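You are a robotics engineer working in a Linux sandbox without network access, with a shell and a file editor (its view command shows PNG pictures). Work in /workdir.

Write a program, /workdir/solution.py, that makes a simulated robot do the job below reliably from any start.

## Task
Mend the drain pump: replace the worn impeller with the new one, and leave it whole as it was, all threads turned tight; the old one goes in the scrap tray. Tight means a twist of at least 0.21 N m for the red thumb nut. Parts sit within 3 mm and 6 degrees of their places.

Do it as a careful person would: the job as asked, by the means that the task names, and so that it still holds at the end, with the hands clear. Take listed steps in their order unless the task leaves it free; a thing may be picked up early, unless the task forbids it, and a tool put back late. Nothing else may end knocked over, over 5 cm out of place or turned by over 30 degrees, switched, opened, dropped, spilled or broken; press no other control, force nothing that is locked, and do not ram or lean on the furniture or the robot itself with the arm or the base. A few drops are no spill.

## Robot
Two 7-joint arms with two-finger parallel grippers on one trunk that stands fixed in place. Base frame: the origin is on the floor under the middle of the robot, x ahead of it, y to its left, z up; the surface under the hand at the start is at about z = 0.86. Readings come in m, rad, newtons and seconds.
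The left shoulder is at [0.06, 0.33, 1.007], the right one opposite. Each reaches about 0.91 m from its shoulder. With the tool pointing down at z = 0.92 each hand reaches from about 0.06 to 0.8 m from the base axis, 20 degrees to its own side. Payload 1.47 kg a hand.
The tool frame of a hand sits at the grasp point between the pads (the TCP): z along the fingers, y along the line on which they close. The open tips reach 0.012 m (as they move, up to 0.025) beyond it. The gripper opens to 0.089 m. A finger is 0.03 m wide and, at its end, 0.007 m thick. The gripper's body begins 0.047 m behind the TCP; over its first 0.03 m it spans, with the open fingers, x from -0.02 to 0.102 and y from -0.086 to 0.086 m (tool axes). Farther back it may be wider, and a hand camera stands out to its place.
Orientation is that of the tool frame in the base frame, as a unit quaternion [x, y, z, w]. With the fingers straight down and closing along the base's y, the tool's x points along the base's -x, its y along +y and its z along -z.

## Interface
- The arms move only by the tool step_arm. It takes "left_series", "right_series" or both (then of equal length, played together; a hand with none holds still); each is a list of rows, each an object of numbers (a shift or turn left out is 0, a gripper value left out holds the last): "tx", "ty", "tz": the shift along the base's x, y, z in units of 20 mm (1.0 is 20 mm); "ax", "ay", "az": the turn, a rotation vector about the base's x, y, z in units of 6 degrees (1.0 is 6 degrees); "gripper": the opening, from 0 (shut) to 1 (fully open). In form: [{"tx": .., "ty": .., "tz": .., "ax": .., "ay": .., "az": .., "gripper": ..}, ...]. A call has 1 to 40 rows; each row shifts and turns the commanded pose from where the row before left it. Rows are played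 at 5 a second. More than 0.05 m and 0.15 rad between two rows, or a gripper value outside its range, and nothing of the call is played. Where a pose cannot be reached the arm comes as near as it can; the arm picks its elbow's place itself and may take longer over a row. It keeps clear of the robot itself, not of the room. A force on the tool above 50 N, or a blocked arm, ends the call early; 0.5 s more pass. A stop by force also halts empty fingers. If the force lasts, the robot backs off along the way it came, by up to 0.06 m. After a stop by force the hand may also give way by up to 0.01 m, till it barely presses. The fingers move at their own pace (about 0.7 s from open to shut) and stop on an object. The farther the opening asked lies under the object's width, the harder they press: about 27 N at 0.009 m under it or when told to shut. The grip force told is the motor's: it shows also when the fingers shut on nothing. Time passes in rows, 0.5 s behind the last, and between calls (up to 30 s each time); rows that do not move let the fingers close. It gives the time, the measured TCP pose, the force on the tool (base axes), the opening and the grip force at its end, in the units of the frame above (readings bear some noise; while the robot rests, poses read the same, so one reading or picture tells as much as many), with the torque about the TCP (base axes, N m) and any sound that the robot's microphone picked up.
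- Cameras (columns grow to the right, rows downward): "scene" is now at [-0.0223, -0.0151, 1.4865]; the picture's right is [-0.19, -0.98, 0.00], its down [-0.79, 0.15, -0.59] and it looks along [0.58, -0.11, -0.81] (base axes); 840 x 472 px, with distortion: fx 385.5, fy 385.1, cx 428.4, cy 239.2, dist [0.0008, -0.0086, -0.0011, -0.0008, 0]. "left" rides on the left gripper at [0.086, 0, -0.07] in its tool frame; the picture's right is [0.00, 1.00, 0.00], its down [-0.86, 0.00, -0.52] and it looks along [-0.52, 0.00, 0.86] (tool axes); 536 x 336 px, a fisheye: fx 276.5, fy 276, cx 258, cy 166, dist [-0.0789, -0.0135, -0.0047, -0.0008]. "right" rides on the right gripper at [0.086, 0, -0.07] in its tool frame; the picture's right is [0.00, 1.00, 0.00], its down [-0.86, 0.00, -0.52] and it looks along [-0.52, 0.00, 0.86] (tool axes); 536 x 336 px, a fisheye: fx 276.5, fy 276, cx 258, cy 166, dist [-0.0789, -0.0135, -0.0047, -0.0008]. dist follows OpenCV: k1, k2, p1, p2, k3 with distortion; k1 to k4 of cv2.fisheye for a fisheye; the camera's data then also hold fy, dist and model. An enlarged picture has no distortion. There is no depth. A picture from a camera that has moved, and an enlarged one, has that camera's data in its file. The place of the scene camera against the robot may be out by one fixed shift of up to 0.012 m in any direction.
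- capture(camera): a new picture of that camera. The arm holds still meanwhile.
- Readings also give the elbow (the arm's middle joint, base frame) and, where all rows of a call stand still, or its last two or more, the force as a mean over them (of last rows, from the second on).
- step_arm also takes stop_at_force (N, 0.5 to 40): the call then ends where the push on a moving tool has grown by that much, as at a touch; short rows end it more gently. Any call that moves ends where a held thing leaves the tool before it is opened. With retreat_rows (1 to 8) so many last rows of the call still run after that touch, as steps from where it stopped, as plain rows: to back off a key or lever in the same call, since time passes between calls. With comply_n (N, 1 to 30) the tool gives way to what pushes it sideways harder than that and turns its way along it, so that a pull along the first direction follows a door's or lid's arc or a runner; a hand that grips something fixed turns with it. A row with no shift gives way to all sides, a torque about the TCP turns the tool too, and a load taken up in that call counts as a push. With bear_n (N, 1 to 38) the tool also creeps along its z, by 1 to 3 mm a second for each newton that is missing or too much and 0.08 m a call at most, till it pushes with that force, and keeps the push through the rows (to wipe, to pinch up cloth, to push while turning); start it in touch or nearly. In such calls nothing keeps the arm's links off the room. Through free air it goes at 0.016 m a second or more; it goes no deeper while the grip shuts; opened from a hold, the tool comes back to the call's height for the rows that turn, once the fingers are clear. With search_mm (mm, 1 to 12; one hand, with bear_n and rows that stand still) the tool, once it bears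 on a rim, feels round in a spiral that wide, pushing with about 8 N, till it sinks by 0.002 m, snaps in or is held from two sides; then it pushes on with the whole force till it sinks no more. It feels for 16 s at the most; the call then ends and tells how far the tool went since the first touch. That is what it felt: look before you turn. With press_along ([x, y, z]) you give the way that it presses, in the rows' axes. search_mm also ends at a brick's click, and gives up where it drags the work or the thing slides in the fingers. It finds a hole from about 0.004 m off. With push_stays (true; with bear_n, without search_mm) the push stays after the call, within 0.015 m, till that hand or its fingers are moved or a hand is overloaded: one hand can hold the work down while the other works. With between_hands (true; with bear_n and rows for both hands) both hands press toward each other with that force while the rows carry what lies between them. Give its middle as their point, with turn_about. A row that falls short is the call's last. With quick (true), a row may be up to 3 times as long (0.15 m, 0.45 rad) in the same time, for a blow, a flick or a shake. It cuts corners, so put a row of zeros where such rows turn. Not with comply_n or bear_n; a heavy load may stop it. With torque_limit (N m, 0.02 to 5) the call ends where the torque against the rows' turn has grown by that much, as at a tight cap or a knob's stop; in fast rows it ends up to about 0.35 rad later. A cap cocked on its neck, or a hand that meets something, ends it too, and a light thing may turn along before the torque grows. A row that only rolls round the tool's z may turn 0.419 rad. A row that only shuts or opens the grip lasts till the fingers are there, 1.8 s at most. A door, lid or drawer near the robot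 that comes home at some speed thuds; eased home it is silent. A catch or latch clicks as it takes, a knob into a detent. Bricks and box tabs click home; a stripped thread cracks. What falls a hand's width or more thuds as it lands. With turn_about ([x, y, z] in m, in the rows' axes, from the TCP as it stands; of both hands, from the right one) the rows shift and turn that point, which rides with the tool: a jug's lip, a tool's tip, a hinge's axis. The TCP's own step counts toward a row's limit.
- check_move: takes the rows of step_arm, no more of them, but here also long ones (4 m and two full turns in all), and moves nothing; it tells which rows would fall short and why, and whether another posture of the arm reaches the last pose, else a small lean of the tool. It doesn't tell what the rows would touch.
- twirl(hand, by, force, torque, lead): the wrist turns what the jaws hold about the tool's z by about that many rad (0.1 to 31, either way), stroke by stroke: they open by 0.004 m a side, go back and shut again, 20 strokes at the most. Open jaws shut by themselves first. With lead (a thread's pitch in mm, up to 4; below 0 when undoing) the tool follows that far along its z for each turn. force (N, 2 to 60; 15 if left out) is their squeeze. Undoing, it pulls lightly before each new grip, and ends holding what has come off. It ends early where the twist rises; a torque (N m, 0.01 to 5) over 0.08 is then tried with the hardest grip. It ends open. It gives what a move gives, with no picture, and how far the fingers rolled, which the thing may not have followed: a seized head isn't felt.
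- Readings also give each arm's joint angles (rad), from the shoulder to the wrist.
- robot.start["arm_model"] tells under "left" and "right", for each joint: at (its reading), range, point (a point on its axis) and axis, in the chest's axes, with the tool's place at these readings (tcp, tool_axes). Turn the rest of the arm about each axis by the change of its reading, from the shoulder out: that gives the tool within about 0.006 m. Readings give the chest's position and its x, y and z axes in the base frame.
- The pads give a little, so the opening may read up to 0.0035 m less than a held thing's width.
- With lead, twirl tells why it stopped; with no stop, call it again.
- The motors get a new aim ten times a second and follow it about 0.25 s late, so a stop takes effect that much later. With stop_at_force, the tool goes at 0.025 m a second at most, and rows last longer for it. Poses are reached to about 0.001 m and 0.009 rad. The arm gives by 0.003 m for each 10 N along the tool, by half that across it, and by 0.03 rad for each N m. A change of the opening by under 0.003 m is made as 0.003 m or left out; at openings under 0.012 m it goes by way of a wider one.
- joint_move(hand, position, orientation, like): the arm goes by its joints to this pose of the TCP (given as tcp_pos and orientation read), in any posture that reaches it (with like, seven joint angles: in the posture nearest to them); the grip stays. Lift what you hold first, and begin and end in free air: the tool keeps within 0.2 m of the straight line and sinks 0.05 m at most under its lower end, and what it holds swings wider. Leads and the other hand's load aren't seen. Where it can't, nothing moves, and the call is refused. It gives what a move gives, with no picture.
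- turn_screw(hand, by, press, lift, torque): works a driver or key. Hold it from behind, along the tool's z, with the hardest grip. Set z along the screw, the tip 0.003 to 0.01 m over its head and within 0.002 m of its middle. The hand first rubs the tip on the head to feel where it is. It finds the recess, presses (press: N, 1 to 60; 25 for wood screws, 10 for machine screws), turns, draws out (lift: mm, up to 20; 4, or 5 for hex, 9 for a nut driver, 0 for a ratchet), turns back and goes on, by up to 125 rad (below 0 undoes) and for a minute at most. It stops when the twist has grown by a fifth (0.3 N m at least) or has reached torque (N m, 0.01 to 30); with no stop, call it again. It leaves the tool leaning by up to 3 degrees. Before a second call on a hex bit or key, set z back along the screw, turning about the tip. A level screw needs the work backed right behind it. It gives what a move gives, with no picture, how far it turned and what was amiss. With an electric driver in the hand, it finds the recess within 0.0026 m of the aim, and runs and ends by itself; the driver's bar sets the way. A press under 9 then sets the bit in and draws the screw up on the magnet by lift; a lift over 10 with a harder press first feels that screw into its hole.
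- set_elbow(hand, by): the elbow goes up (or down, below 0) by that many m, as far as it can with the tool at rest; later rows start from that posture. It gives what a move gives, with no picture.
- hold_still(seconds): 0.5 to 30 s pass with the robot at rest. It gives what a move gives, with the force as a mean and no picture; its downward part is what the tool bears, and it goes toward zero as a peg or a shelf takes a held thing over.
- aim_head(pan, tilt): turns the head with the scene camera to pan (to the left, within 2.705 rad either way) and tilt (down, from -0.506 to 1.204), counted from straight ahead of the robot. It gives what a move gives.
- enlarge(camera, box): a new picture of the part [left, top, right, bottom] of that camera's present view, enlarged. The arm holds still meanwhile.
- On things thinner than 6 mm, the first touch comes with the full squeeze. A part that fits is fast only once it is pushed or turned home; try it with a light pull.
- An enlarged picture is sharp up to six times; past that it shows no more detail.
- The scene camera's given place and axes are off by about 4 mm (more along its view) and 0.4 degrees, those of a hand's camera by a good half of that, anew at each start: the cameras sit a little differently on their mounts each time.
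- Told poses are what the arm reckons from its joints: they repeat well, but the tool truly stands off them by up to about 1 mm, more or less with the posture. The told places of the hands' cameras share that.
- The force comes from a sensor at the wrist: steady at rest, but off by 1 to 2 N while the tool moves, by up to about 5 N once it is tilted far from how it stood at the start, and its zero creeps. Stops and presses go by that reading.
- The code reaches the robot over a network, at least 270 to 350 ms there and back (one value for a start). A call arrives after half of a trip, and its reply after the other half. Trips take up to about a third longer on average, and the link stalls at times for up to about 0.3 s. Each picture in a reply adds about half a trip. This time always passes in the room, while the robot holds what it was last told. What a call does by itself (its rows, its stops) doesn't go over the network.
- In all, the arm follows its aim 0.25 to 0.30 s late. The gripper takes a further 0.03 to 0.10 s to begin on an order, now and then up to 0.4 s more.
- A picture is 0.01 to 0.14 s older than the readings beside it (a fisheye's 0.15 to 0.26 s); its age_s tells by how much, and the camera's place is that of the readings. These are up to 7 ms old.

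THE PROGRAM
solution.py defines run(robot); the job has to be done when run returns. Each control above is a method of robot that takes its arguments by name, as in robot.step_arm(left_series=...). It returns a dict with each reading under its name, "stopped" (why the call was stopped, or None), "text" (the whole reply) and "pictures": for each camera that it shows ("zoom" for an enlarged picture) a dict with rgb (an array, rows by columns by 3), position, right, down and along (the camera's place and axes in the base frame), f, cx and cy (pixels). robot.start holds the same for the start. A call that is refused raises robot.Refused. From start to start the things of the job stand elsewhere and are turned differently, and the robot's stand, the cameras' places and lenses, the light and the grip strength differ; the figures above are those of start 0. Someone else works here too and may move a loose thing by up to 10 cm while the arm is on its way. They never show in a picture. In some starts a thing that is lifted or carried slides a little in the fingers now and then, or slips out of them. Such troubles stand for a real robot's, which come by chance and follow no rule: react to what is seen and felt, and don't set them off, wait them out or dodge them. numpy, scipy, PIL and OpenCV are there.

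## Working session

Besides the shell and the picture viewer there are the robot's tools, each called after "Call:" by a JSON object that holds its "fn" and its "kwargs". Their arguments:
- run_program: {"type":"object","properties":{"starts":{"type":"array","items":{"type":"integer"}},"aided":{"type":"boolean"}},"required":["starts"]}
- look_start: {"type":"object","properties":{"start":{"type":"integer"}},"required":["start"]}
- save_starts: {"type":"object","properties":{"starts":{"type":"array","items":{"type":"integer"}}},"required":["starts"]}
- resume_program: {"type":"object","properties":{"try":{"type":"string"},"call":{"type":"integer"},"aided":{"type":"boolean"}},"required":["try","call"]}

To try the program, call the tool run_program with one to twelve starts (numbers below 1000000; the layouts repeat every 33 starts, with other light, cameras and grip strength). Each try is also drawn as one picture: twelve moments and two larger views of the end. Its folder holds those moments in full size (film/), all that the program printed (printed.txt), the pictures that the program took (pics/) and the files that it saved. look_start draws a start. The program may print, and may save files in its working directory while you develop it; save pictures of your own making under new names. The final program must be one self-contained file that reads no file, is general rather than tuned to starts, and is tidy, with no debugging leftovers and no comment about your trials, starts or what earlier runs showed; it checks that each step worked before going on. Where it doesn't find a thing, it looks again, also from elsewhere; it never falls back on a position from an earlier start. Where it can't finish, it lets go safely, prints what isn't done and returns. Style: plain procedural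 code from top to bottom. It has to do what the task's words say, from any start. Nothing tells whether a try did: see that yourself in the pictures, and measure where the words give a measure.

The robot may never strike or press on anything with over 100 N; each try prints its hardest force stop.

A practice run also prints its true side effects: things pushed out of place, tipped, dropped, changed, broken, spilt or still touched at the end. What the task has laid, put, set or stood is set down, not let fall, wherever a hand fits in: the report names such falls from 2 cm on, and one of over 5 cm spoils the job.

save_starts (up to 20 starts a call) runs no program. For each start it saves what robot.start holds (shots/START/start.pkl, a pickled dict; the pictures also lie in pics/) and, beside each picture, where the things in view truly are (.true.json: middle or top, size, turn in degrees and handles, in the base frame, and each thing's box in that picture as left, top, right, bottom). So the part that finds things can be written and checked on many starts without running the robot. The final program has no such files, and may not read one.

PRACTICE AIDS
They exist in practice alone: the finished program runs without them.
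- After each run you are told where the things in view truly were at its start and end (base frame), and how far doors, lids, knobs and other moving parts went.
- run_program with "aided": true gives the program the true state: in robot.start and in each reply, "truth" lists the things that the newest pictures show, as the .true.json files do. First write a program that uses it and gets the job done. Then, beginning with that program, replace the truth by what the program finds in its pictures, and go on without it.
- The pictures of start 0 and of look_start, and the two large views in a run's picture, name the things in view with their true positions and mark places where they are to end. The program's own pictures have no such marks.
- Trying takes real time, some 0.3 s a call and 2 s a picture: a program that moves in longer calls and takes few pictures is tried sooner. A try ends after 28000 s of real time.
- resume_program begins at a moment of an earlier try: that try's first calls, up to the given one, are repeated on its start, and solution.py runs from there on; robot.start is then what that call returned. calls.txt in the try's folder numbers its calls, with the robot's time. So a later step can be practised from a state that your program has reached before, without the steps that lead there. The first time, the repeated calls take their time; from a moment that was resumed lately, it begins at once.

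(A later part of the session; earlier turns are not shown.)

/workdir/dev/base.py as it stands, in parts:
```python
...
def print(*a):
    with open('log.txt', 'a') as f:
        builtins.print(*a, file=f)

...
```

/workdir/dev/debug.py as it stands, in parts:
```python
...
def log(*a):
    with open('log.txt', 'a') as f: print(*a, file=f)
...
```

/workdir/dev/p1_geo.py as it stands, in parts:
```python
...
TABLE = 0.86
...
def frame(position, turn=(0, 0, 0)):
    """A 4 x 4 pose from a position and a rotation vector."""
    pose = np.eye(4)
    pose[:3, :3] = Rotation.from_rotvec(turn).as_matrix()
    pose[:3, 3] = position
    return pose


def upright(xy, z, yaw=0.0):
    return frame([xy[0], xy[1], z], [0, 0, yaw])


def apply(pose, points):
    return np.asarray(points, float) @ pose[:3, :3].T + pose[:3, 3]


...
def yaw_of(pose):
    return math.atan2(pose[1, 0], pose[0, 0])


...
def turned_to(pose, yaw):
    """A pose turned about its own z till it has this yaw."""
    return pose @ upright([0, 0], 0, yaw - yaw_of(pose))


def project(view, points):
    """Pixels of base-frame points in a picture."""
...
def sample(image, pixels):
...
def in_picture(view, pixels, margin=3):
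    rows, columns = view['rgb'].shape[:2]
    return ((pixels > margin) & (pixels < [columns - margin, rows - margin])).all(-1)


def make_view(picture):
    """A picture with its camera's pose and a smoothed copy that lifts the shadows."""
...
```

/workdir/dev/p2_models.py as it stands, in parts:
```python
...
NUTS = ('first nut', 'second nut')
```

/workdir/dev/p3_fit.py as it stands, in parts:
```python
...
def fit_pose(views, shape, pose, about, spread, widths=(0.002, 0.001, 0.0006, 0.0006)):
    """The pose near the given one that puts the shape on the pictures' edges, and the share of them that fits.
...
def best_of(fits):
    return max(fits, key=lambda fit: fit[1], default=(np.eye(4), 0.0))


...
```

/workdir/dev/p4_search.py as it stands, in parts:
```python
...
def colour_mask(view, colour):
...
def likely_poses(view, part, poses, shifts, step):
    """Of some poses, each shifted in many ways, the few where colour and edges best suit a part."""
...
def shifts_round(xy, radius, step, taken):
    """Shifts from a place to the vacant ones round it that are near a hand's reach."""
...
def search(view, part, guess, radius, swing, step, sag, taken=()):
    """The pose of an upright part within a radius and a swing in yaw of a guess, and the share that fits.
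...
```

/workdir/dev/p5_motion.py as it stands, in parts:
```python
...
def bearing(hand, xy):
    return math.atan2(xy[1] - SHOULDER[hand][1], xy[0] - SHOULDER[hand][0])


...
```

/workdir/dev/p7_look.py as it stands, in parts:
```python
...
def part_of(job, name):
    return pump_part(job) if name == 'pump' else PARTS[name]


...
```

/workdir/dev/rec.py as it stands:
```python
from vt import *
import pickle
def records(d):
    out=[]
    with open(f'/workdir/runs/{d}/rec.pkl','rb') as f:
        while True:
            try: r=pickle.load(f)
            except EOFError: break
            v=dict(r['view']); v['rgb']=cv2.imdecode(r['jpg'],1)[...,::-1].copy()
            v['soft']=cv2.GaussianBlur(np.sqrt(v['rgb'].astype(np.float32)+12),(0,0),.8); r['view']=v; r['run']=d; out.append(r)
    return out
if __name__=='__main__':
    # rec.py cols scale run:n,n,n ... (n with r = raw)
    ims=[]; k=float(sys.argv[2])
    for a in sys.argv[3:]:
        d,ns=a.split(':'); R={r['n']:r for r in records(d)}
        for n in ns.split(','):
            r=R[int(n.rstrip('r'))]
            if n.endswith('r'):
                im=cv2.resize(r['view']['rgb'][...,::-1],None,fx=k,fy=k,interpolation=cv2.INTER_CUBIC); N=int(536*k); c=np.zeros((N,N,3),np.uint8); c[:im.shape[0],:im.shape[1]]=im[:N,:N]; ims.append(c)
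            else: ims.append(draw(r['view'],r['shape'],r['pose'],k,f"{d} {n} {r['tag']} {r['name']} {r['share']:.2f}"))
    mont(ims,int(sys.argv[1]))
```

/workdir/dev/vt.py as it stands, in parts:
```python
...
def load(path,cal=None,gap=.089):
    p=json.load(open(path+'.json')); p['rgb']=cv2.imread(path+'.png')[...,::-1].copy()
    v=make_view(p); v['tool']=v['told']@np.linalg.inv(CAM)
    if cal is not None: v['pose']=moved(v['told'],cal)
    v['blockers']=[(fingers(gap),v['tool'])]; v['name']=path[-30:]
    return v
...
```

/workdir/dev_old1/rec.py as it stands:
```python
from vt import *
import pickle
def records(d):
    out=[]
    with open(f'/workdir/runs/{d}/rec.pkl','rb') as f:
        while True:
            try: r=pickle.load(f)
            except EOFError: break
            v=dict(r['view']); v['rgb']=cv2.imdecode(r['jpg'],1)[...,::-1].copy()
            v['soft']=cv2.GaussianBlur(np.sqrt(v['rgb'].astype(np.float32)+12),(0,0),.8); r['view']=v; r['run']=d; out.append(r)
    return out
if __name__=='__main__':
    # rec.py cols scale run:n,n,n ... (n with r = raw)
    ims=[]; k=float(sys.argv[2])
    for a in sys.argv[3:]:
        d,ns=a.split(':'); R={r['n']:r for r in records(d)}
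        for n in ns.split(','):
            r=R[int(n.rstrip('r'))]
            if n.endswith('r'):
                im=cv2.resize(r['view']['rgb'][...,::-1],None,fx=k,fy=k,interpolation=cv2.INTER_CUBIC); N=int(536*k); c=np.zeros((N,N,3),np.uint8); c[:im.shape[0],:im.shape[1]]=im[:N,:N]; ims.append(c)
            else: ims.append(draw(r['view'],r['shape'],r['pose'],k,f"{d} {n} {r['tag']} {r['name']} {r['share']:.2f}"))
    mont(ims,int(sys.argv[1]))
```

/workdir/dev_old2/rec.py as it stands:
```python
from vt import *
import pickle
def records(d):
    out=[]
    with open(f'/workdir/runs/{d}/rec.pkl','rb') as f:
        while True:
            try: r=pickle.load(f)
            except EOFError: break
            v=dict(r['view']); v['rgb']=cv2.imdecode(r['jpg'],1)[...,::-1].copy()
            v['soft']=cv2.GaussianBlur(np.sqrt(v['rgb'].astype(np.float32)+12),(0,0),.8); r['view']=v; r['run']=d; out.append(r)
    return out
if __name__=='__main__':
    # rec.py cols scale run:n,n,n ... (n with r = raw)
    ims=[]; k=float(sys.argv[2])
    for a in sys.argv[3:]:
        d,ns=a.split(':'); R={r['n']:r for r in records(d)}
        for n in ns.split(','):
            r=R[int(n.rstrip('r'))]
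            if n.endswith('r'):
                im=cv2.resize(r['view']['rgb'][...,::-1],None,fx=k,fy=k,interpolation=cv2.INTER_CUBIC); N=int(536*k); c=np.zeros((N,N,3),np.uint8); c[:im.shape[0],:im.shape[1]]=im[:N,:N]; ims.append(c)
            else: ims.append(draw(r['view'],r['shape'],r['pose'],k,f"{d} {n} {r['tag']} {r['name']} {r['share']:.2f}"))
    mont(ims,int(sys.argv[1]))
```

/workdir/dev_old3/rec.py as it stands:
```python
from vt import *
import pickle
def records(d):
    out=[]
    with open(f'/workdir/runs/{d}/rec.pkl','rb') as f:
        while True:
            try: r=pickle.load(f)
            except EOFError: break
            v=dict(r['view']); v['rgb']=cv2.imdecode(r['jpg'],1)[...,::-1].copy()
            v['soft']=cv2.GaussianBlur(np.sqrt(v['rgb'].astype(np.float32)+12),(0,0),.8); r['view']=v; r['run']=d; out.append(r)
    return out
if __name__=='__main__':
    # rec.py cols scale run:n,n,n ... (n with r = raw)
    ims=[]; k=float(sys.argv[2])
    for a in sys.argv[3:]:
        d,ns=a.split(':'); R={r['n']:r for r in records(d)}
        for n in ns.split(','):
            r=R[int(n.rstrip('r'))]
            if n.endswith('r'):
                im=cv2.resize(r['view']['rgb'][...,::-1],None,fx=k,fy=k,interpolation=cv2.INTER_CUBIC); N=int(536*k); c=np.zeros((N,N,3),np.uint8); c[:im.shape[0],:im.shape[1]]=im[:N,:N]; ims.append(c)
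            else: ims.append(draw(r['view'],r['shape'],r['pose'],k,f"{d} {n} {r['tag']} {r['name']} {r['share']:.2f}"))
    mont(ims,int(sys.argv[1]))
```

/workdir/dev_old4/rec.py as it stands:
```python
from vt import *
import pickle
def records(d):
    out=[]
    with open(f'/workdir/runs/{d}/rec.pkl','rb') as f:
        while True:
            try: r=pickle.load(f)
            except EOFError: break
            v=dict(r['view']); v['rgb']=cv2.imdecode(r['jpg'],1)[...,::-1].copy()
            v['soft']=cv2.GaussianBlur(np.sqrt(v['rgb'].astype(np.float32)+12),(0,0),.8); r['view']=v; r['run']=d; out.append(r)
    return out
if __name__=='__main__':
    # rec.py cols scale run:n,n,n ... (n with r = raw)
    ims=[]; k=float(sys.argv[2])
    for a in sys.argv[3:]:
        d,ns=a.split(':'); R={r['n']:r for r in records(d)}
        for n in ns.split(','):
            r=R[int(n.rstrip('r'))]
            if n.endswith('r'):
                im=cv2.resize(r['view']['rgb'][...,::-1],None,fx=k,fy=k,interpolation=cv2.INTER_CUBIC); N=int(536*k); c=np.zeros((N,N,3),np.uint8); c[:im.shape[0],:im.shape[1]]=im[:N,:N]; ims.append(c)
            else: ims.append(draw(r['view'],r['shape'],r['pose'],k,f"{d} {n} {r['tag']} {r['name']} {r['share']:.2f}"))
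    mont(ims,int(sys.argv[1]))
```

```bash
cd /workdir; grep -n "scan\|glance" runs/030_start125/log.txt | head -8 | cut -c1-200; awk '/step 5/,/TROUBLE/' runs/030_start125/log.txt | cut -c1-200 | head -60; cd dev; python rec.py 4 0.6 030_start125:2,29,30,31,32,33,34,35
```

```text
6:  <1> scan pump share=0.78 at=[347.2, -196.7, 854.8] yaw=-139.6 tilt=0.0 err=[-2.8, -5.6, -5.2] dyaw=0.4 truetilt=0
7:  <2> scan tray share=0.70 at=[696.0, -174.3, 856.1] yaw=-89.1 tilt=0.0 
8:  <3> scan new impeller share=0.78 at=[290.7, 27.3, 862.5] yaw=-58.9 tilt=0.0 err=[-5.4, -6.7, -1.5] dyaw=-3.9 truetilt=0
11:  <4> glance pump share=0.91 at=[352.8, -189.6, 860.8] yaw=-139.9 tilt=0.2 err=[2.6, 1.4, 0.8] dyaw=0.1 truetilt=0
26:  <10> glance pump share=0.91 at=[350.2, -190.7, 860.2] yaw=-140.2 tilt=0.0 err=[0.2, 0.3, 0.2] dyaw=-0.2 truetilt=0
152:  <15> glance pump share=0.88 at=[351.4, -191.0, 860.5] yaw=-140.1 tilt=0.1 err=[0.3, -0.1, 0.5] dyaw=-0.1 truetilt=0
180:  <18> glance pump share=0.92 at=[351.5, -191.1, 860.4] yaw=-140.0 tilt=0.1 err=[0.4, -0.1, 0.4] dyaw=0.0 truetilt=0
261:  <21> glance pump share=0.83 at=[351.3, -190.9, 860.2] yaw=-140.1 tilt=0.1 err=[0.2, 0.1, 0.2] dyaw=-0.1 truetilt=0
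===== step 5 put the worn impeller in the tray calls=275 t=564.7 wall=1016
  [276] t=568 r n=14 p=[341.6, -190.6, 1074.9] yaw=-5.3 e=[0.2, -0.8, -0.1] F=[0.0, -0.7, -0.9] T=[0.09, -0.02, 0.01] g=31.6  
  <27> glance pump share=0.84 at=[351.0, -190.9, 859.7] yaw=-140.1 tilt=0.1 err=[-0.1, 0.1, -0.3] dyaw=-0.1 truetilt=0
  <28> inspect worn impeller share=0.91 at=[351.0, -190.7, 930.4] yaw=-140.1 tilt=0.2 err=[0.0, 0.2, 0.4] dyaw=16.9 truetilt=0
height worn impeller 0.4
  [278] t=571 r n=5 p=[351.5, -191.1, 1075.0] yaw=34.8 e=[0.6, -0.2, -0.0] F=[0.0, -0.7, 0.1] T=[0.09, -0.02, 0.01] g=31.6  
  [279] t=572 r n=1 p=[350.7, -190.7, 1050.1] yaw=34.7 e=[-0.2, 0.2, 0.1] F=[0.4, -0.3, -0.3] T=[0.02, 0.05, 0.02] g=31.6  
  [280] t=576 r n=12 p=[350.8, -190.5, 991.0] yaw=34.7 e=[-0.1, 0.4, -0.0] F=[-0.2, -0.6, -0.3] T=[0.09, -0.03, 0.02] g=31.6 {'stop_at_force': 8} 
  [281] t=578 r n=5 p=[351.1, -190.6, 967.3] yaw=35.2 e=[0.2, 0.3, 0.3] F=[0.1, -0.6, 0.0] T=[0.08, 0.0, 0.01] g=31.6 {'stop_at_force': 6} 
  [282] t=579 r n=2 p=[351.1, -190.8, 967.6] yaw=35.2 e=[0.1, -0.1, 0.4] F=[0.3, -1.0, 0.0] T=[0.11, 0.01, 0.01] g=13.6  
  [283] t=582 r n=7 p=[351.0, -190.6, 987.5] yaw=35.2 e=[-0.0, 0.1, 0.3] F=[-0.2, -1.0, -0.6] T=[0.14, -0.04, 0.01] g=13.6 {'stop_at_force': 7} 
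  [284] t=584 r n=7 p=[351.0, -190.8, 1091.0] yaw=35.2 e=[-0.0, -0.1, 1.0] F=[-0.2, -1.0, -0.5] T=[0.13, -0.05, 0.02] g=13.6  
  [285] t=587 r n=10 p=[649.3, -178.7, 1086.1] yaw=14.8 e=[-1.2, 1.9, -3.9] F=[-6.0, 1.1, -3.9] T=[-0.08, -0.29, 0.27] g=13.6  
  [286] t=588 r n=1 p=[649.4, -178.8, 1087.4] yaw=14.6 e=[-1.1, 1.8, -2.6] F=[-4.7, 2.6, -4.8] T=[-0.25, -0.05, 0.4] g=13.6  
  [287] t=589 r n=1 p=[649.5, -179.2, 1087.6] yaw=14.7 e=[-1.0, 1.4, -2.4] F=[-4.2, 3.3, -6.0] T=[-0.3, 0.12, 0.51] g=13.6  
  <29> glance tray share=0.45 at=[712.8, -158.3, 859.7] yaw=-0.3 tilt=0.0 
  [289] t=592 r n=3 p=[613.4, -193.3, 1141.4] yaw=13.3 e=[1.7, -2.9, 1.4] F=[-0.2, -0.7, -0.5] T=[0.09, -0.04, 0.01] g=13.6  
  [290] t=594 r n=1 p=[611.5, -192.1, 1144.0] yaw=13.8 e=[-0.2, -1.7, 4.0] F=[0.0, -0.8, -0.5] T=[0.1, -0.01, 0.01] g=13.6  
  [291] t=595 r n=1 p=[611.9, -191.1, 1141.6] yaw=13.8 e=[0.2, -0.7, 1.6] F=[0.1, -1.0, -0.4] T=[0.14, 0.0, 0.01] g=13.6  
  <30> scan tray share=0.78 at=[720.6, -181.8, 859.4] yaw=-84.6 tilt=0.0 
  [293] t=598 r n=3 p=[653.7, -196.2, 1096.9] yaw=12.7 e=[1.4, 0.9, 6.9] F=[-0.6, 0.2, 6.1] T=[0.15, -0.57, 0.1] g=13.6  
  [294] t=599 r n=1 p=[653.4, -196.5, 1092.0] yaw=12.9 e=[1.1, 0.6, 2.0] F=[1.9, 0.7, 6.5] T=[0.11, -0.42, 0.1] g=13.6  
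  <31> glance tray share=0.15 at=[721.8, -181.6, 860.0] yaw=-85.1 tilt=0.0 
  [296] t=601 r n=3 p=[611.9, -207.4, 1135.7] yaw=12.5 e=[-1.4, -1.6, -4.3] F=[-0.2, -0.8, 0.1] T=[0.11, -0.04, 0.01] g=13.6  
  [297] t=602 r n=1 p=[613.3, -206.0, 1138.4] yaw=12.5 e=[0.0, -0.2, -1.6] F=[0.1, -1.0, -0.3] T=[0.14, 0.01, 0.01] g=13.6  
  <32> scan tray share=0.65 at=[720.4, -182.2, 859.0] yaw=-84.4 tilt=0.0 
  [299] t=605 r n=3 p=[652.8, -197.5, 1095.5] yaw=12.5 e=[0.7, -0.0, 5.5] F=[0.0, -1.3, 6.5] T=[0.27, -0.56, -0.04] g=13.6  
  [300] t=606 r n=1 p=[652.7, -197.4, 1091.4] yaw=12.5 e=[0.6, 0.1, 1.4] F=[1.3, 0.2, 6.6] T=[0.16, -0.49, 0.06] g=13.6  
  <33> glance tray share=0.14 at=[721.2, -182.8, 859.9] yaw=-83.9 tilt=0.0 
  [302] t=608 r n=3 p=[611.9, -206.3, 1134.8] yaw=12.6 e=[-1.2, -0.1, -5.2] F=[-0.3, -1.3, -0.3] T=[0.19, -0.05, 0.01] g=13.6  
  [303] t=609 r n=1 p=[613.0, -206.4, 1138.0] yaw=12.6 e=[-0.1, -0.2, -2.0] F=[-0.1, -1.0, -0.7] T=[0.14, -0.02, 0.01] g=13.6  
  <34> scan tray share=0.71 at=[720.2, -181.9, 859.6] yaw=-84.4 tilt=0.0 
  [305] t=612 r n=3 p=[652.5, -196.8, 1095.1] yaw=12.5 e=[0.6, 0.4, 5.1] F=[0.0, -1.2, 5.8] T=[0.26, -0.53, 0.0] g=13.6  
  [306] t=613 r n=1 p=[652.5, -197.3, 1091.8] yaw=12.9 e=[0.6, -0.1, 1.8] F=[2.4, -0.3, 5.9] T=[0.19, -0.4, 0.0] g=13.6  
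  <35> glance tray share=0.09 at=[720.1, -182.1, 860.0] yaw=-85.0 tilt=0.0 
  [308] t=615 r n=3 p=[612.0, -206.2, 1134.0] yaw=12.9 e=[-0.8, -0.2, -6.0] F=[0.4, -1.2, 0.2] T=[0.2, -0.08, 0.03] g=13.6  
  [309] t=616 r n=1 p=[611.9, -206.0, 1138.7] yaw=12.4 e=[-0.9, -0.0, -1.3] F=[-0.4, -1.1, -0.4] T=[0.15, -0.08, 0.01] g=13.6  
  <36> scan tray share=0.71 at=[719.8, -181.8, 860.3] yaw=-84.2 tilt=0.0 
!!!!! TROUBLE put the worn impeller in the tray the tray is not where it seems to be ['scrap_worn:1483', 'find:1031']
```

View /workdir/tmp/a.png

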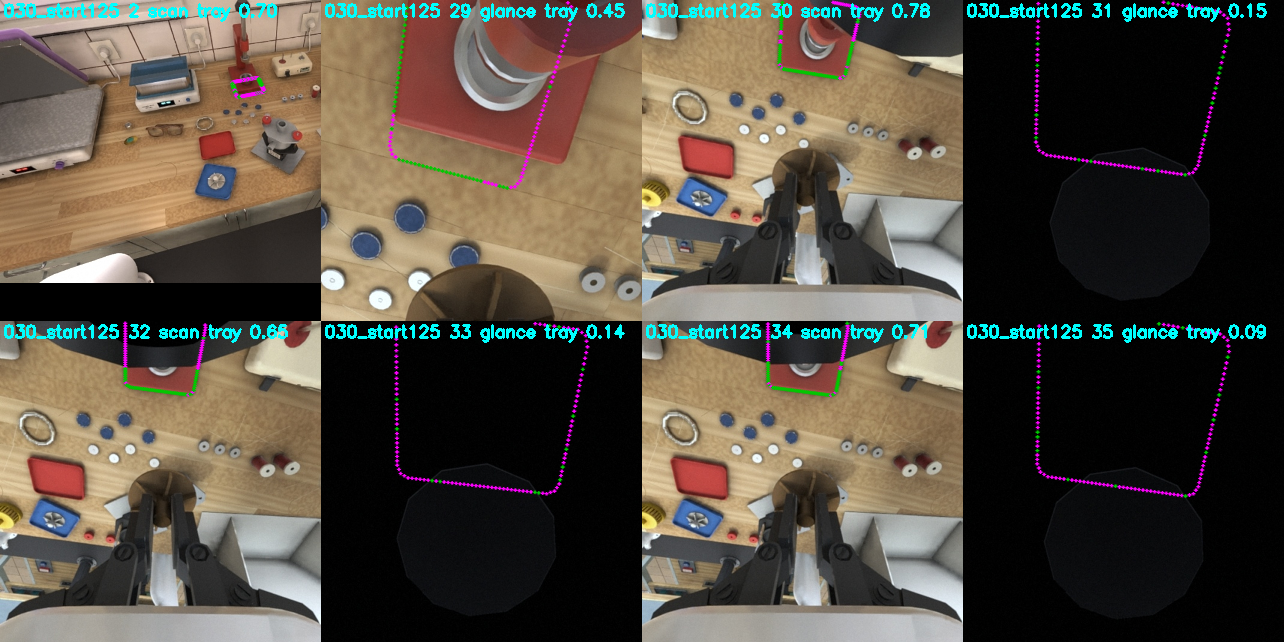

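```bash
cd /workdir; cat dev/rec.py | head -50; cat tmp/t3.py; ls shots | wc -l; ls shots | tr '\n' ' '; nproc
```

```text
from vt import *
import pickle
def records(d):
    out=[]
    with open(f'/workdir/runs/{d}/rec.pkl','rb') as f:
        while True:
            try: r=pickle.load(f)
            except EOFError: break
            v=dict(r['view']); v['rgb']=cv2.imdecode(r['jpg'],1)[...,::-1].copy()
            v['soft']=cv2.GaussianBlur(np.sqrt(v['rgb'].astype(np.float32)+12),(0,0),.8); r['view']=v; r['run']=d; out.append(r)
    return out
if __name__=='__main__':
    # rec.py cols scale run:n,n,n ... (n with r = raw)
    ims=[]; k=float(sys.argv[2])
    for a in sys.argv[3:]:
        d,ns=a.split(':'); R={r['n']:r for r in records(d)}
        for n in ns.split(','):
            r=R[int(n.rstrip('r'))]
            if n.endswith('r'):
                im=cv2.resize(r['view']['rgb'][...,::-1],None,fx=k,fy=k,interpolation=cv2.INTER_CUBIC); N=int(536*k); c=np.zeros((N,N,3),np.uint8); c[:im.shape[0],:im.shape[1]]=im[:N,:N]; ims.append(c)
            else: ims.append(draw(r['view'],r['shape'],r['pose'],k,f"{d} {n} {r['tag']} {r['name']} {r['share']:.2f}"))
    mont(ims,int(sys.argv[1]))
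import sys; sys.path.insert(0,'/workdir/dev')
from rec import *
import vt
vt.record=lambda *a: out.append(round(a[-1],2))
for k in range(33):
    st=pickle.load(open(f'/workdir/shots/{k}/start.pkl','rb'))
    tr=json.load(open(glob.glob(f'/workdir/shots/{k}/pics/*scene*.true.json')[0])); tr=tr if isinstance(tr,list) else tr['things']
    v=make_view(st['pictures']['scene']); out=[]
    job=dict(at={},fitted=dict.fromkeys(('worn impeller','strainer','cover')+NUTS,0.0),held=None,lost=set())
    res=[]
    for n,tn in (('pump','drain pump motor'),('tray','scrap tray'),('new impeller','new impeller')):
        ok=scan(job,v,n,(0.5,0),0.42,0.004); t=[t for t in tr if t['name']==tn]
        res.append('-' if not ok else '?' if not t else int(np.linalg.norm(job['at'][n][:2,3]-t[0]['centre'][:2])*1000))
    print(k,res,out,round(math.degrees(yaw_of(job['at']['pump']))) if 'pump' in job['at'] else '',end=' | ')
33
0 1 10 11 12 13 14 15 16 17 18 19 2 20 21 22 23 24 25 26 27 28 29 3 30 31 32 4 5 6 7 8 9 2
```

```bash
cd /workdir; cat dev/vt.py | head -20; cat > tmp/t4.py <<'EOF'
import sys; sys.path.insert(0,'/workdir/dev')
from rec import *
import os
# gather survey pictures of all runs
S=[]
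for d in sorted(glob.glob('/workdir/runs/0[23]*')):
    if not os.path.exists(d+'/rec.pkl'): continue
    with open(d+'/rec.pkl','rb') as f:
        try: r=pickle.load(f)
        except EOFError: continue
    if r['tag']!='scan' or not r['truth']: continue
    S.append(dict(run=os.path.basename(d),view=r['view'],jpg=r['jpg'],truth=r['truth']))
pickle.dump(S,open('/workdir/tmp/surveys.pkl','wb')); print(len(S))
pos={n:[] for n in ('drain pump motor','scrap tray','new impeller')}
for k in range(33):
    tr=json.load(open(glob.glob(f'/workdir/shots/{k}/pics/*scene*.true.json')[0])); tr=tr if isinstance(tr,list) else tr['things']
    for n in pos:
        t=[t for t in tr if t['name']==n]
        pos[n].append(t[0]['centre'][:2] if t else [np.nan]*2)
for n in pos: pos[n]=np.array(pos[n],float); print(n,np.nanmin(pos[n],0),np.nanmax(pos[n],0))
for n in list(pos)[1:]:
    d=np.linalg.norm(pos[n]-pos['drain pump motor'],axis=1); print(n,np.nanmin(d),np.nanmax(d))
EOF
python tmp/t4.py
```

```text
import json,glob,sys
for f in ('p1_geo','p2_models','p3_fit','p4_search','p5_motion','p6_space','p7_look','p8_job'): exec(open(f'/workdir/dev/{f}.py').read())
cal4=np.load('/workdir/tmp/cal4.npy')[:6]
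CAM=np.eye(4); CAM[:3,3]=[.086,0,-.07]; a_=math.atan2(.516,.857); CAM[:3,:3]=np.array([[0,1,0],[-math.cos(a_),0,-math.sin(a_)],[-math.sin(a_),0,math.cos(a_)]]).T
def load(path,cal=None,gap=.089):
    p=json.load(open(path+'.json')); p['rgb']=cv2.imread(path+'.png')[...,::-1].copy()
    v=make_view(p); v['tool']=v['told']@np.linalg.inv(CAM)
    if cal is not None: v['pose']=moved(v['told'],cal)
    v['blockers']=[(fingers(gap),v['tool'])]; v['name']=path[-30:]
    return v
def pic(f,gap=.089):
    r,n=f.split('/'); return load(glob.glob(f'/workdir/runs/{r}_start*/pics/{n}_*.png')[0][:-4],cal4,gap)
def draw(v,shape,pose,k=1.5,txt=''):
    im=cv2.resize(v['rgb'][...,::-1],None,fx=k,fy=k,interpolation=cv2.INTER_CUBIC)
    e=find_edges(v,shape,pose,.0006)
    if e is not None:
        m=misfit(e,pose); uv=project(v,apply(pose,e['points']))
        for q,r,w in zip(uv,m,e['weight']):
            cv2.circle(im,tuple(int(x) for x in np.round(((q+.5)*k-.5)*16)),20,(0,200,0) if abs(r)<.45 and w>.2 else (255,0,255),-1,cv2.LINE_AA,4)
    cv2.putText(im,txt,(3,16),0,.55,(255,255,0),2)
64
drain pump motor [ 0.321 -0.24 ] [0.548 0.03 ]
scrap tray [ 0.431 -0.056] [0.586 0.21 ]
new impeller [0.283 0.022] [0.557 0.281]
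scrap tray 0.16620770138594662 0.33264094756959794
new impeller 0.17884350701101787 0.3663017881474236
```

```bash
cd /workdir; cat > tmp/t5.py <<'EOF'
import sys; sys.path.insert(0,'/workdir/dev')
from rec import *
import vt
S=pickle.load(open('/workdir/tmp/surveys.pkl','rb'))
def views():
    for s in S:
        v=dict(s['view']); v['rgb']=cv2.imdecode(s['jpg'],1)[...,::-1].copy()
        v['soft']=cv2.GaussianBlur(np.sqrt(v['rgb'].astype(np.float32)+12),(0,0),.8)
        yield s['run'],v,s['truth']
    for k in range(33):
        st=pickle.load(open(f'/workdir/shots/{k}/start.pkl','rb'))
        tr=json.load(open(glob.glob(f'/workdir/shots/{k}/pics/*scene*.true.json')[0])); tr=tr if isinstance(tr,list) else tr['things']
        yield f'shot{k}',make_view(st['pictures']['scene']),tr
if __name__=='__main__':
  name=sys.argv[1]; tn={'pump':'drain pump motor','tray':'scrap tray'}.get(name,name)
  job=dict(at={},fitted=dict.fromkeys(('worn impeller','strainer','cover')+NUTS,0.0),held=None,lost=set())
  part=part_of(job,name); res=[]
  for run,v,tr in views():
    t=[t for t in tr if t['name']==tn]
    if not t: continue
    c=np.array(t[0]['centre'][:2])
    guess=upright((.5,0),TABLE+.004*('imp' in name),bearing('right',(.5,0))-math.pi/2); step=.004
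    swing=part['period']/2
    turns=np.linspace(-swing,swing,2*math.ceil(swing*part['radius']/step/1.5)+1)
    poses=[turned_to(guess,yaw_of(guess)+x) for x in turns]
    sh=shifts_round(guess[:2,3],.42,step,[])
    d=np.linalg.norm(sh[:,:2]+guess[:2,3]-c,axis=1)
    mask=colour_mask(v,part['colour']); out=[]
    for sel in (d<.03,d>=.05):
        fits=[fit_pose([v],part['shape'],p,p@frame([0,0,.7*part['height']]),[.01,.01,.002,.002,.002,.1],(1.5*step,step,step/2,.0006)) for p in likely_poses(v,part,poses,sh[sel],step)]
        p,s=best_of(fits)
        px=project(v,apply(p,np.array(part['probes'])/1000))
        col=(sample(mask,px)*in_picture(v,px)).mean()
        out+=[s,col,*p[:2,3]]
    res.append(out)
    if out[0]-out[4]<.2: print(run,np.round(out,2))
  res=np.array(res); print(len(res),'true share',np.percentile(res[:,0],[0,5,50]).round(2),'col',np.percentile(res[:,1],[0,5,50]).round(2),'false share',np.percentile(res[:,4],[50,95,100]).round(2),'col',np.percentile(res[:,5],[50,95,100]).round(2))
EOF
(time python tmp/t5.py tray) > tmp/o1 2>&1 & (python tmp/t5.py 'new impeller'; python tmp/t5.py pump) > tmp/o2 2>&1; wait; cat tmp/o1 tmp/o2
```

```text
32 true share [0.72 0.79 0.95] col [0.91 0.99 1.  ] false share [0.52 0.63 0.65] col [0.6  0.74 0.78]

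real	1m6.969s
user	0m59.402s
sys	0m6.429s
027_start71 [ 0.88  1.    0.4   0.13  0.68  0.73  0.69 -0.22]
027_start90 [ 0.89  1.    0.4   0.25  0.73  0.74  0.69 -0.12]
028_start100 [ 0.84  1.    0.41  0.25  0.64  0.74  0.69 -0.11]
028_start107 [ 0.88  1.    0.39  0.13  0.69  0.51  0.68 -0.22]
028_start123 [ 0.88  1.    0.4   0.25  0.71  0.59  0.69 -0.11]
029_start139 [ 0.85  1.    0.38  0.14  0.65  0.75  0.69 -0.2 ]
029_start148 [ 0.82  1.    0.34  0.14  0.65  0.55  0.62 -0.25]
030_start148 [ 0.84  1.    0.34  0.14  0.66  0.54  0.62 -0.25]
shot16 [ 0.88  1.    0.34  0.13  0.71  0.62  0.65 -0.23]
shot17 [ 0.91  1.    0.38  0.24  0.76  0.75  0.7  -0.11]
shot29 [ 0.83  1.    0.35  0.18  0.63  0.82  0.63 -0.17]
shot31 [ 0.86  1.    0.38  0.14  0.71  0.75  0.69 -0.16]
shot32 [ 0.83  1.    0.41  0.22  0.63  0.71  0.6  -0.2 ]
97 true share [0.81 0.83 0.88] col [1. 1. 1.] false share [0.6  0.7  0.76] col [0.7 1.  1. ]
97 true share [0.7  0.75 0.79] col [0.77 0.86 0.98] false share [0.43 0.49 0.54] col [0.76 1.   1.  ]
```

```bash
cd /workdir; sed -i "s/'tray':'scrap tray'/'tray':'drain scrap'/; s/c=np.array(t\[0\]\['centre'\]\[:2\])/c=np.array(t[0].get('centre',t[0].get('top'))[:2])/" tmp/t5.py; python -c "
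import pickle
S=pickle.load(open('/workdir/tmp/surveys.pkl','rb')); print([t for t in S[-1]['truth'] if 'scrap' in t['name']])"; python tmp/t5.py tray; cd dev; python rec.py 1 2 030_start125:2r; python - <<'EOF'
import cv2
im=cv2.imread('/workdir/tmp/a.png'); print(im.shape)
EOF
```

```text
[{'name': 'drain scrap', 'top': [0.485, 0.06, 0.864], 'size': [0.114, 0.094], 'yaw': 90.0}]
026_start34 [0.73 1.   0.53 0.21 0.57 0.6  0.54 0.26]
026_start52 [0.72 1.   0.57 0.12 0.61 0.56 0.57 0.17]
027_start85 [0.7  1.   0.57 0.12 0.54 0.6  0.57 0.07]
029_start125 [ 0.85  1.    0.42 -0.01  0.74  0.9   0.71 -0.17]
029_start149 [0.72 1.   0.52 0.21 0.54 0.57 0.53 0.16]
030_start125 [ 0.87  1.    0.42 -0.    0.75  0.87  0.71 -0.17]
030_start149 [0.72 1.   0.52 0.21 0.56 0.57 0.53 0.16]
97 true share [0.7  0.72 0.94] col [0.8 1.  1. ] false share [0.51 0.65 0.75] col [0.6  0.75 0.9 ]
(1072, 1072, 3)
```

```bash
cd /workdir; python - <<'EOF'
import glob,re,numpy as np,collections
R=collections.defaultdict(lambda:([],[]))
for f in glob.glob('runs/02[6-9]*/log.txt')+glob.glob('runs/03*/log.txt'):
    for l in open(f):
        m=re.search(r'<(\d+)> (scan|glance|fallen) (.*?) share=([\d.]+).*?err=\[(.*?)\].*truetilt=(\S+)',l)
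        if not m or int(m.group(1))<4: continue
        e=np.array([float(x) for x in m.group(5).split(',')]); name=m.group(3).replace('first ','').replace('second ','')
        ok=np.linalg.norm(e[:2])<8 and abs(e[2])<12
        if ok and m.group(6) not in('0','None') and float(m.group(6))>30: name+=' flipped'
        R[(m.group(2),name)][0 if ok else 1].append(float(m.group(4)))
for k in sorted(R):
    t,f=R[k]; print(k,'true',len(t),np.percentile(t,[0,2,10,50]).round(2) if t else '','false',len(f),np.percentile(f,[50,90,100]).round(2) if f else '')
EOF
awk '/step 7/,0' runs/030_start157/log.txt | cut -c1-210 | head -48
```

```text
('fallen', 'cover') true 30 [0.77 0.77 0.84 0.89] false 42 [0.3  0.44 0.48]
('fallen', 'new impeller') true 6 [0.51 0.51 0.51 0.73] false 12 [0.38 0.44 0.44]
('fallen', 'nut') true 57 [0.29 0.29 0.8  0.85] false 42 [0.29 0.35 0.55]
('fallen', 'nut flipped') true 12 [0.59 0.59 0.59 0.62] false 0 
('fallen', 'strainer') true 33 [0.8  0.8  0.83 0.88] false 18 [0.  0.3 0.3]
('fallen', 'worn impeller') true 6 [0.86 0.86 0.86 0.88] false 15 [0.35 0.36 0.36]
('glance', 'cover') true 63 [0.32 0.73 0.85 0.9 ] false 5 [0.24 0.96 0.97]
('glance', 'new impeller') true 119 [0.36 0.71 0.74 0.92] false 1 [0.19 0.19 0.19]
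('glance', 'nut') true 98 [0.83 0.85 0.91 0.99] false 106 [0.23 0.47 0.64]
('glance', 'nut flipped') true 8 [0.73 0.73 0.75 0.81] false 0 
('glance', 'pump') true 1564 [0.42 0.51 0.72 0.88] false 0 
('glance', 'strainer') true 60 [0.9  0.91 0.92 0.96] false 22 [0.41 0.45 0.94]
('glance', 'strainer flipped') true 5 [0.38 0.38 0.4  0.44] false 0 
('glance', 'tray') true 83 [0.63 0.71 0.82 0.87] false 0 
('glance', 'worn impeller') true 131 [0.83 0.88 0.92 0.97] false 14 [0.7  0.74 0.97]
('scan', 'cover') true 9 [0.68 0.71 0.81 0.93] false 54 [0.32 0.48 0.92]
('scan', 'new impeller') true 5 [0.84 0.85 0.87 0.92] false 16 [0.47 0.52 0.7 ]
('scan', 'nut') true 9 [0.73 0.74 0.76 0.78] false 423 [0.44 0.62 0.79]
('scan', 'nut flipped') true 8 [0.35 0.36 0.38 0.66] false 0 
('scan', 'pump') true 133 [0.31 0.31 0.34 0.49] false 3 [0.5  0.52 0.53]
('scan', 'strainer') true 3 [0.82 0.82 0.82 0.83] false 27 [0.63 0.65 0.67]
('scan', 'strainer flipped') true 3 [0.61 0.61 0.61 0.62] false 0 
('scan', 'worn impeller') true 5 [0.85 0.85 0.85 0.88] false 2 [0.56 0.65 0.67]
===== step 7 put back the strainer calls=301 t=645.8 wall=1064
  [302] t=649 r n=7 p=[444.4, -59.7, 1089.1] yaw=14.8 e=[0.3, 0.2, -0.9] F=[-0.2, 0.2, 0.2] T=[-0.04, -0.03, 0.0] g=31.5  
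  <43> glance strainer share=0.91 at=[444.4, -59.4, 860.3] yaw=-100.4 tilt=0.0 err=[0.4, 0.6, 0.3] dyaw=0.6 truetilt=0
  [304] t=651 r n=1 p=[443.6, -59.5, 1050.1] yaw=15.1 e=[-0.8, -0.1, 0.1] F=[0.0, 0.2, 0.5] T=[-0.02, 0.02, -0.01] g=31.5  
  [305] t=655 r n=18 p=[444.4, -59.7, 964.9] yaw=15.1 e=[-0.0, -0.3, -0.1] F=[0.0, 0.1, 0.1] T=[-0.01, 0.02, 0.0] g=31.5 {'stop_at_force': 8} 
  <44> glance strainer share=0.94 at=[447.9, -43.1, 860.1] yaw=-100.4 tilt=0.0 err=[-12.1, -49.1, 0.1] dyaw=-0.4 truetilt=0
  [307] t=658 r n=9 p=[448.1, -42.7, 1051.0] yaw=34.9 e=[0.2, 0.4, 1.0] F=[0.0, 0.2, 0.7] T=[-0.01, 0.01, 0.0] g=31.5  
  [308] t=664 r n=22 p=[447.7, -43.3, 944.1] yaw=34.9 e=[-0.2, -0.2, 0.1] F=[0.0, 0.0, 0.3] T=[0.0, 0.02, -0.01] g=31.5 {'stop_at_force': 8} 
  [309] t=665 r n=5 p=[448.3, -42.7, 920.8] yaw=34.9 e=[0.4, 0.4, 0.8] F=[-0.2, 0.2, 0.5] T=[-0.03, -0.01, 0.0] g=31.5 {'stop_at_force': 6} 
  [310] t=667 r n=2 p=[447.9, -42.8, 920.7] yaw=34.9 e=[-0.2, 0.1, 0.2] F=[-0.2, 0.1, 0.5] T=[0.0, 0.0, -0.01] g=5.7  
!!!!! TROUBLE put back the strainer the fingers missed the strainer ['put_in:1306', 'fetch:1214', 'pick_up:1163', 'close_on:1645', 'close_on:1145']
  [311] t=669 r n=2 p=[447.9, -42.8, 920.6] yaw=34.9 e=[0.0, 0.0, -0.1] F=[-0.2, 0.1, 0.6] T=[-0.01, -0.02, -0.01] g=39.7  
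  [312] t=676 r n=12 p=[447.7, -43.4, 1090.3] yaw=34.9 e=[-0.2, -0.6, 0.3] F=[0.2, 0.4, 0.1] T=[-0.05, 0.05, -0.02] g=39.7 {'stop_at_force': 12} 
  [313] t=677 r n=1 p=[447.9, -43.5, 1090.1] yaw=34.9 e=[-0.0, -0.4, 0.1] F=[-0.1, 0.1, 0.2] T=[0.0, 0.01, -0.01] g=31.5  
  <45> glance strainer share=0.02 at=[446.0, -43.4, 860.0] yaw=-100.4 tilt=0.0 err=[-14.0, -49.4, 0.0] dyaw=-0.4 truetilt=0
  [315] t=679 r n=2 p=[423.5, -61.0, 1139.6] yaw=36.6 e=[-0.3, -0.0, -0.4] F=[0.3, 0.0, -0.3] T=[0.0, 0.05, 0.0] g=31.5  
  <46> scan strainer share=0.83 at=[459.8, 6.9, 860.2] yaw=-100.4 tilt=0.0 err=[-0.2, 0.9, 0.2] dyaw=-0.4 truetilt=0
  [317] t=682 r n=3 p=[459.8, 6.1, 1090.5] yaw=35.3 e=[0.0, -0.8, 0.5] F=[0.0, 0.2, 0.0] T=[-0.04, 0.03, 0.0] g=31.5  
  <47> glance strainer share=0.92 at=[460.0, 6.5, 860.0] yaw=-100.4 tilt=0.0 err=[-0.1, 0.4, 0.0] dyaw=-0.4 truetilt=0
  [319] t=684 r n=2 p=[460.0, 7.2, 1049.8] yaw=35.3 e=[0.1, 0.8, -0.2] F=[-0.1, 0.2, 0.2] T=[-0.02, 0.02, -0.01] g=31.5  
  [320] t=689 r n=17 p=[460.1, 7.0, 964.3] yaw=34.8 e=[0.2, 0.6, -0.7] F=[0.0, 0.3, 0.4] T=[-0.04, 0.01, 0.0] g=31.5 {'stop_at_force': 8} 
  <48> glance strainer share=0.94 at=[460.0, 6.6, 859.9] yaw=-100.4 tilt=0.1 err=[-0.1, 0.6, -0.1] dyaw=-0.4 truetilt=0
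  [322] t=690 r n=1 p=[460.2, 7.1, 944.0] yaw=34.8 e=[0.3, 0.5, 0.0] F=[0.2, 0.0, 0.4] T=[0.01, 0.06, -0.01] g=31.5  
  [323] t=692 r n=5 p=[459.9, 6.2, 919.7] yaw=34.8 e=[-0.0, -0.4, -0.3] F=[-0.2, -0.1, 0.3] T=[0.03, -0.01, -0.01] g=31.5 {'stop_at_force': 6} 
  [324] t=694 r n=2 p=[460.0, 6.4, 920.0] yaw=35.1 e=[0.1, 0.0, 0.2] F=[0.0, 0.2, 0.2] T=[-0.02, 0.03, 0.0] g=15.5  
  [325] t=695 r n=3 p=[460.0, 6.1, 939.9] yaw=35.1 e=[0.1, -0.3, 0.1] F=[0.2, 0.4, -0.2] T=[-0.05, 0.06, 0.0] g=15.5  
  [326] t=698 r n=13 p=[329.2, -79.3, 1090.6] yaw=57.0 e=[0.0, 0.0, 0.0] F=[-0.4, 0.1, 0.4] T=[-0.01, -0.04, -0.01] g=5.3  stopped in row 13 (right hand): the held thing left the tool
!!!!! TROUBLE put back the strainer the strainer slipped out of the fingers ['put_in:1307', 'lower_into_pump:1273', 'find:1026', 'travel:617', 'go:595', 'check_hold:583']
  [327] t=700 r n=2 p=[329.1, -79.1, 1090.7] yaw=57.0 e=[-0.1, 0.2, 0.1] F=[0.1, 0.3, 0.3] T=[-0.04, 0.03, -0.02] g=40.3  
  [328] t=701 r n=1 p=[329.1, -79.1, 1090.7] yaw=57.0 e=[-0.1, 0.2, 0.1] F=[0.1, 0.5, 0.6] T=[-0.08, 0.03, -0.01] g=40.3 {'stop_at_force': 12} 
  [329] t=704 r n=12 p=[303.9, -55.0, 1104.7] yaw=-35.0 e=[-0.6, 0.4, -0.3] F=[0.1, 0.1, -0.1] T=[-0.02, 0.03, 0.0] g=70.3  
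  [331] t=707 r n=10 p=[307.0, -81.1, 1104.7] yaw=45.3 e=[0.2, -0.0, -0.3] F=[0.0, 0.0, 0.1] T=[0.0, 0.01, -0.01] g=70.3  
  [333] t=711 r n=10 p=[333.4, -83.5, 1105.2] yaw=125.5 e=[0.9, -0.3, 0.2] F=[-0.5, 0.2, 0.2] T=[-0.02, -0.05, -0.01] g=70.3  
  <49> fallen strainer share=0.00 at=[0.0, 0.0, 0.0] yaw=0.0 tilt=0.0 err=[-553.0, 138.0, -860.0] dyaw=171.0 truetilt=150
  <50> fallen strainer share=0.00 at=[0.0, 0.0, 0.0] yaw=0.0 tilt=0.0 err=[-553.0, 138.0, -860.0] dyaw=171.0 truetilt=150
  <51> fallen strainer share=0.00 at=[0.0, 0.0, 0.0] yaw=0.0 tilt=0.0 err=[-553.0, 138.0, -860.0] dyaw=171.0 truetilt=150
  [335] t=716 r n=20 p=[313.2, -67.3, 1105.2] yaw=-37.4 e=[-0.2, -0.4, 0.2] F=[0.2, 0.0, 0.1] T=[0.01, 0.04, 0.0] g=70.3  
  [337] t=719 r n=10 p=[313.6, -92.7, 1105.2] yaw=43.3 e=[-1.1, -0.1, 0.2] F=[0.2, -0.1, 0.1] T=[0.02, 0.04, 0.0] g=70.3  
  [339] t=723 r n=10 p=[340.3, -94.8, 1105.1] yaw=122.9 e=[-0.0, 0.9, 0.1] F=[-0.1, -0.1, 0.0] T=[0.01, 0.01, -0.01] g=70.3  
  <52> fallen strainer share=0.00 at=[0.0, 0.0, 0.0] yaw=0.0 tilt=0.0 err=[-553.0, 138.0, -860.0] dyaw=171.0 truetilt=150
  <53> fallen strainer share=0.00 at=[0.0, 0.0, 0.0] yaw=0.0 tilt=0.0 err=[-553.0, 138.0, -860.0] dyaw=171.0 truetilt=150
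  <54> fallen strainer share=0.00 at=[0.0, 0.0, 0.0] yaw=0.0 tilt=0.0 err=[-553.0, 138.0, -860.0] dyaw=171.0 truetilt=150
  [341] t=726 r n=10 p=[306.7, -98.9, 1140.7] yaw=43.0 e=[-0.7, 0.5, 0.7] F=[0.0, 0.4, 0.2] T=[-0.06, 0.01, -0.01] g=70.3  
  <55> scan strainer share=0.33 at=[329.4, -80.3, 858.3] yaw=-78.4 tilt=0.0 err=[-223.6, 57.7, -1.7] dyaw=92.6 truetilt=150
  [343] t=730 r n=14 p=[357.5, -90.6, 1139.6] yaw=157.5 e=[0.4, -0.2, -0.4] F=[-0.1, 0.0, 0.2] T=[-0.01, 0.0, 0.0] g=70.3  
  <56> scan strainer share=0.51 at=[533.0, -125.4, 857.9] yaw=-78.4 tilt=0.0 err=[-20.0, 12.6, -2.1] dyaw=92.6 truetilt=150
  [345] t=737 r n=28 p=[320.6, -51.8, 1139.9] yaw=-71.4 e=[0.7, -1.3, -0.1] F=[-0.1, 0.1, -0.1] T=[-0.01, 0.0, 0.0] g=70.3  
  <57> scan strainer share=0.30 at=[330.0, -81.4, 860.4] yaw=-78.4 tilt=0.0 err=[-223.0, 56.6, 0.4] dyaw=92.6 truetilt=150
```

```bash
cd /workdir; python - <<'EOF'
import glob,re
n=0
for f in sorted(glob.glob('runs/02[0-9]*/log.txt')+glob.glob('runs/03*/log.txt')):
    L=open(f).read().split('\n'); n+=1
    step=''
    for i,l in enumerate(L):
        if l.startswith('====='): step=l[6:40]
        if 'left the tool' in l:
            prev=[x for x in L[max(0,i-4):i] if x.startswith('  [')][-1]
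            ind=any(x.startswith('DROP[') for x in L[max(0,i-2):i])
            p=lambda s: re.search(r'n=\d+ p=\[.*?\]',s).group(0)
            print(f.split('/')[1],step,'INDUCED' if ind else '',p(prev),'->',p(l),re.search(r'row \d+',l).group(0))
print(n)
EOF
for r in 023 024 025 026 027 028 029 030; do echo $r $(ls -d runs/$r* | wc -l) $(grep -l "step 11" runs/$r*/log.txt 2>/dev/null| wc -l); done
```

```text
026_start34 step 3 take off the cover calls=94  n=11 p=[384.4, -21.0, 1044.6] -> n=5 p=[384.1, -22.1, 1106.4] row 5
027_start81 step 6 fit the new impeller calls=  n=1 p=[532.1, -93.4, 989.9] -> n=1 p=[533.1, -93.9, 990.9] row 1
027_start81 step 6 fit the new impeller calls=  n=1 p=[533.1, -93.9, 990.9] -> n=13 p=[533.0, -93.7, 989.9] row 1
027_start90 step 3 take off the cover calls=12  n=11 p=[458.5, -56.0, 1046.1] -> n=5 p=[457.7, -56.0, 1106.6] row 5
029_start134 step 8 put back the cover calls=38  n=11 p=[470.4, -184.5, 966.8] -> n=10 p=[470.6, -184.5, 1022.9] row 5
029_start134 step 8 put back the cover calls=38  n=11 p=[470.5, -189.5, 966.9] -> n=10 p=[470.5, -189.5, 1009.7] row 4
030_start133 step 3 take off the cover calls=18  n=6 p=[524.3, -60.0, 1106.2] -> n=2 p=[523.9, -59.5, 1050.0] row 2
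030_start149 step 3 take off the cover calls=20  n=2 p=[476.1, 31.2, 1014.8] -> n=11 p=[476.2, 31.2, 1046.3] row 11
030_start153 step 8 put back the cover calls=37  n=3 p=[648.6, -226.9, 957.3] -> n=13 p=[648.6, -227.0, 1048.8] row 4
030_start157 step 7 put back the strainer calls  n=3 p=[460.0, 6.1, 939.9] -> n=13 p=[329.2, -79.3, 1090.6] row 13
69
023 1 0
024 1 0
025 1 0
026 12 4
027 12 0
028 12 9
029 12 3
030 12 6
```

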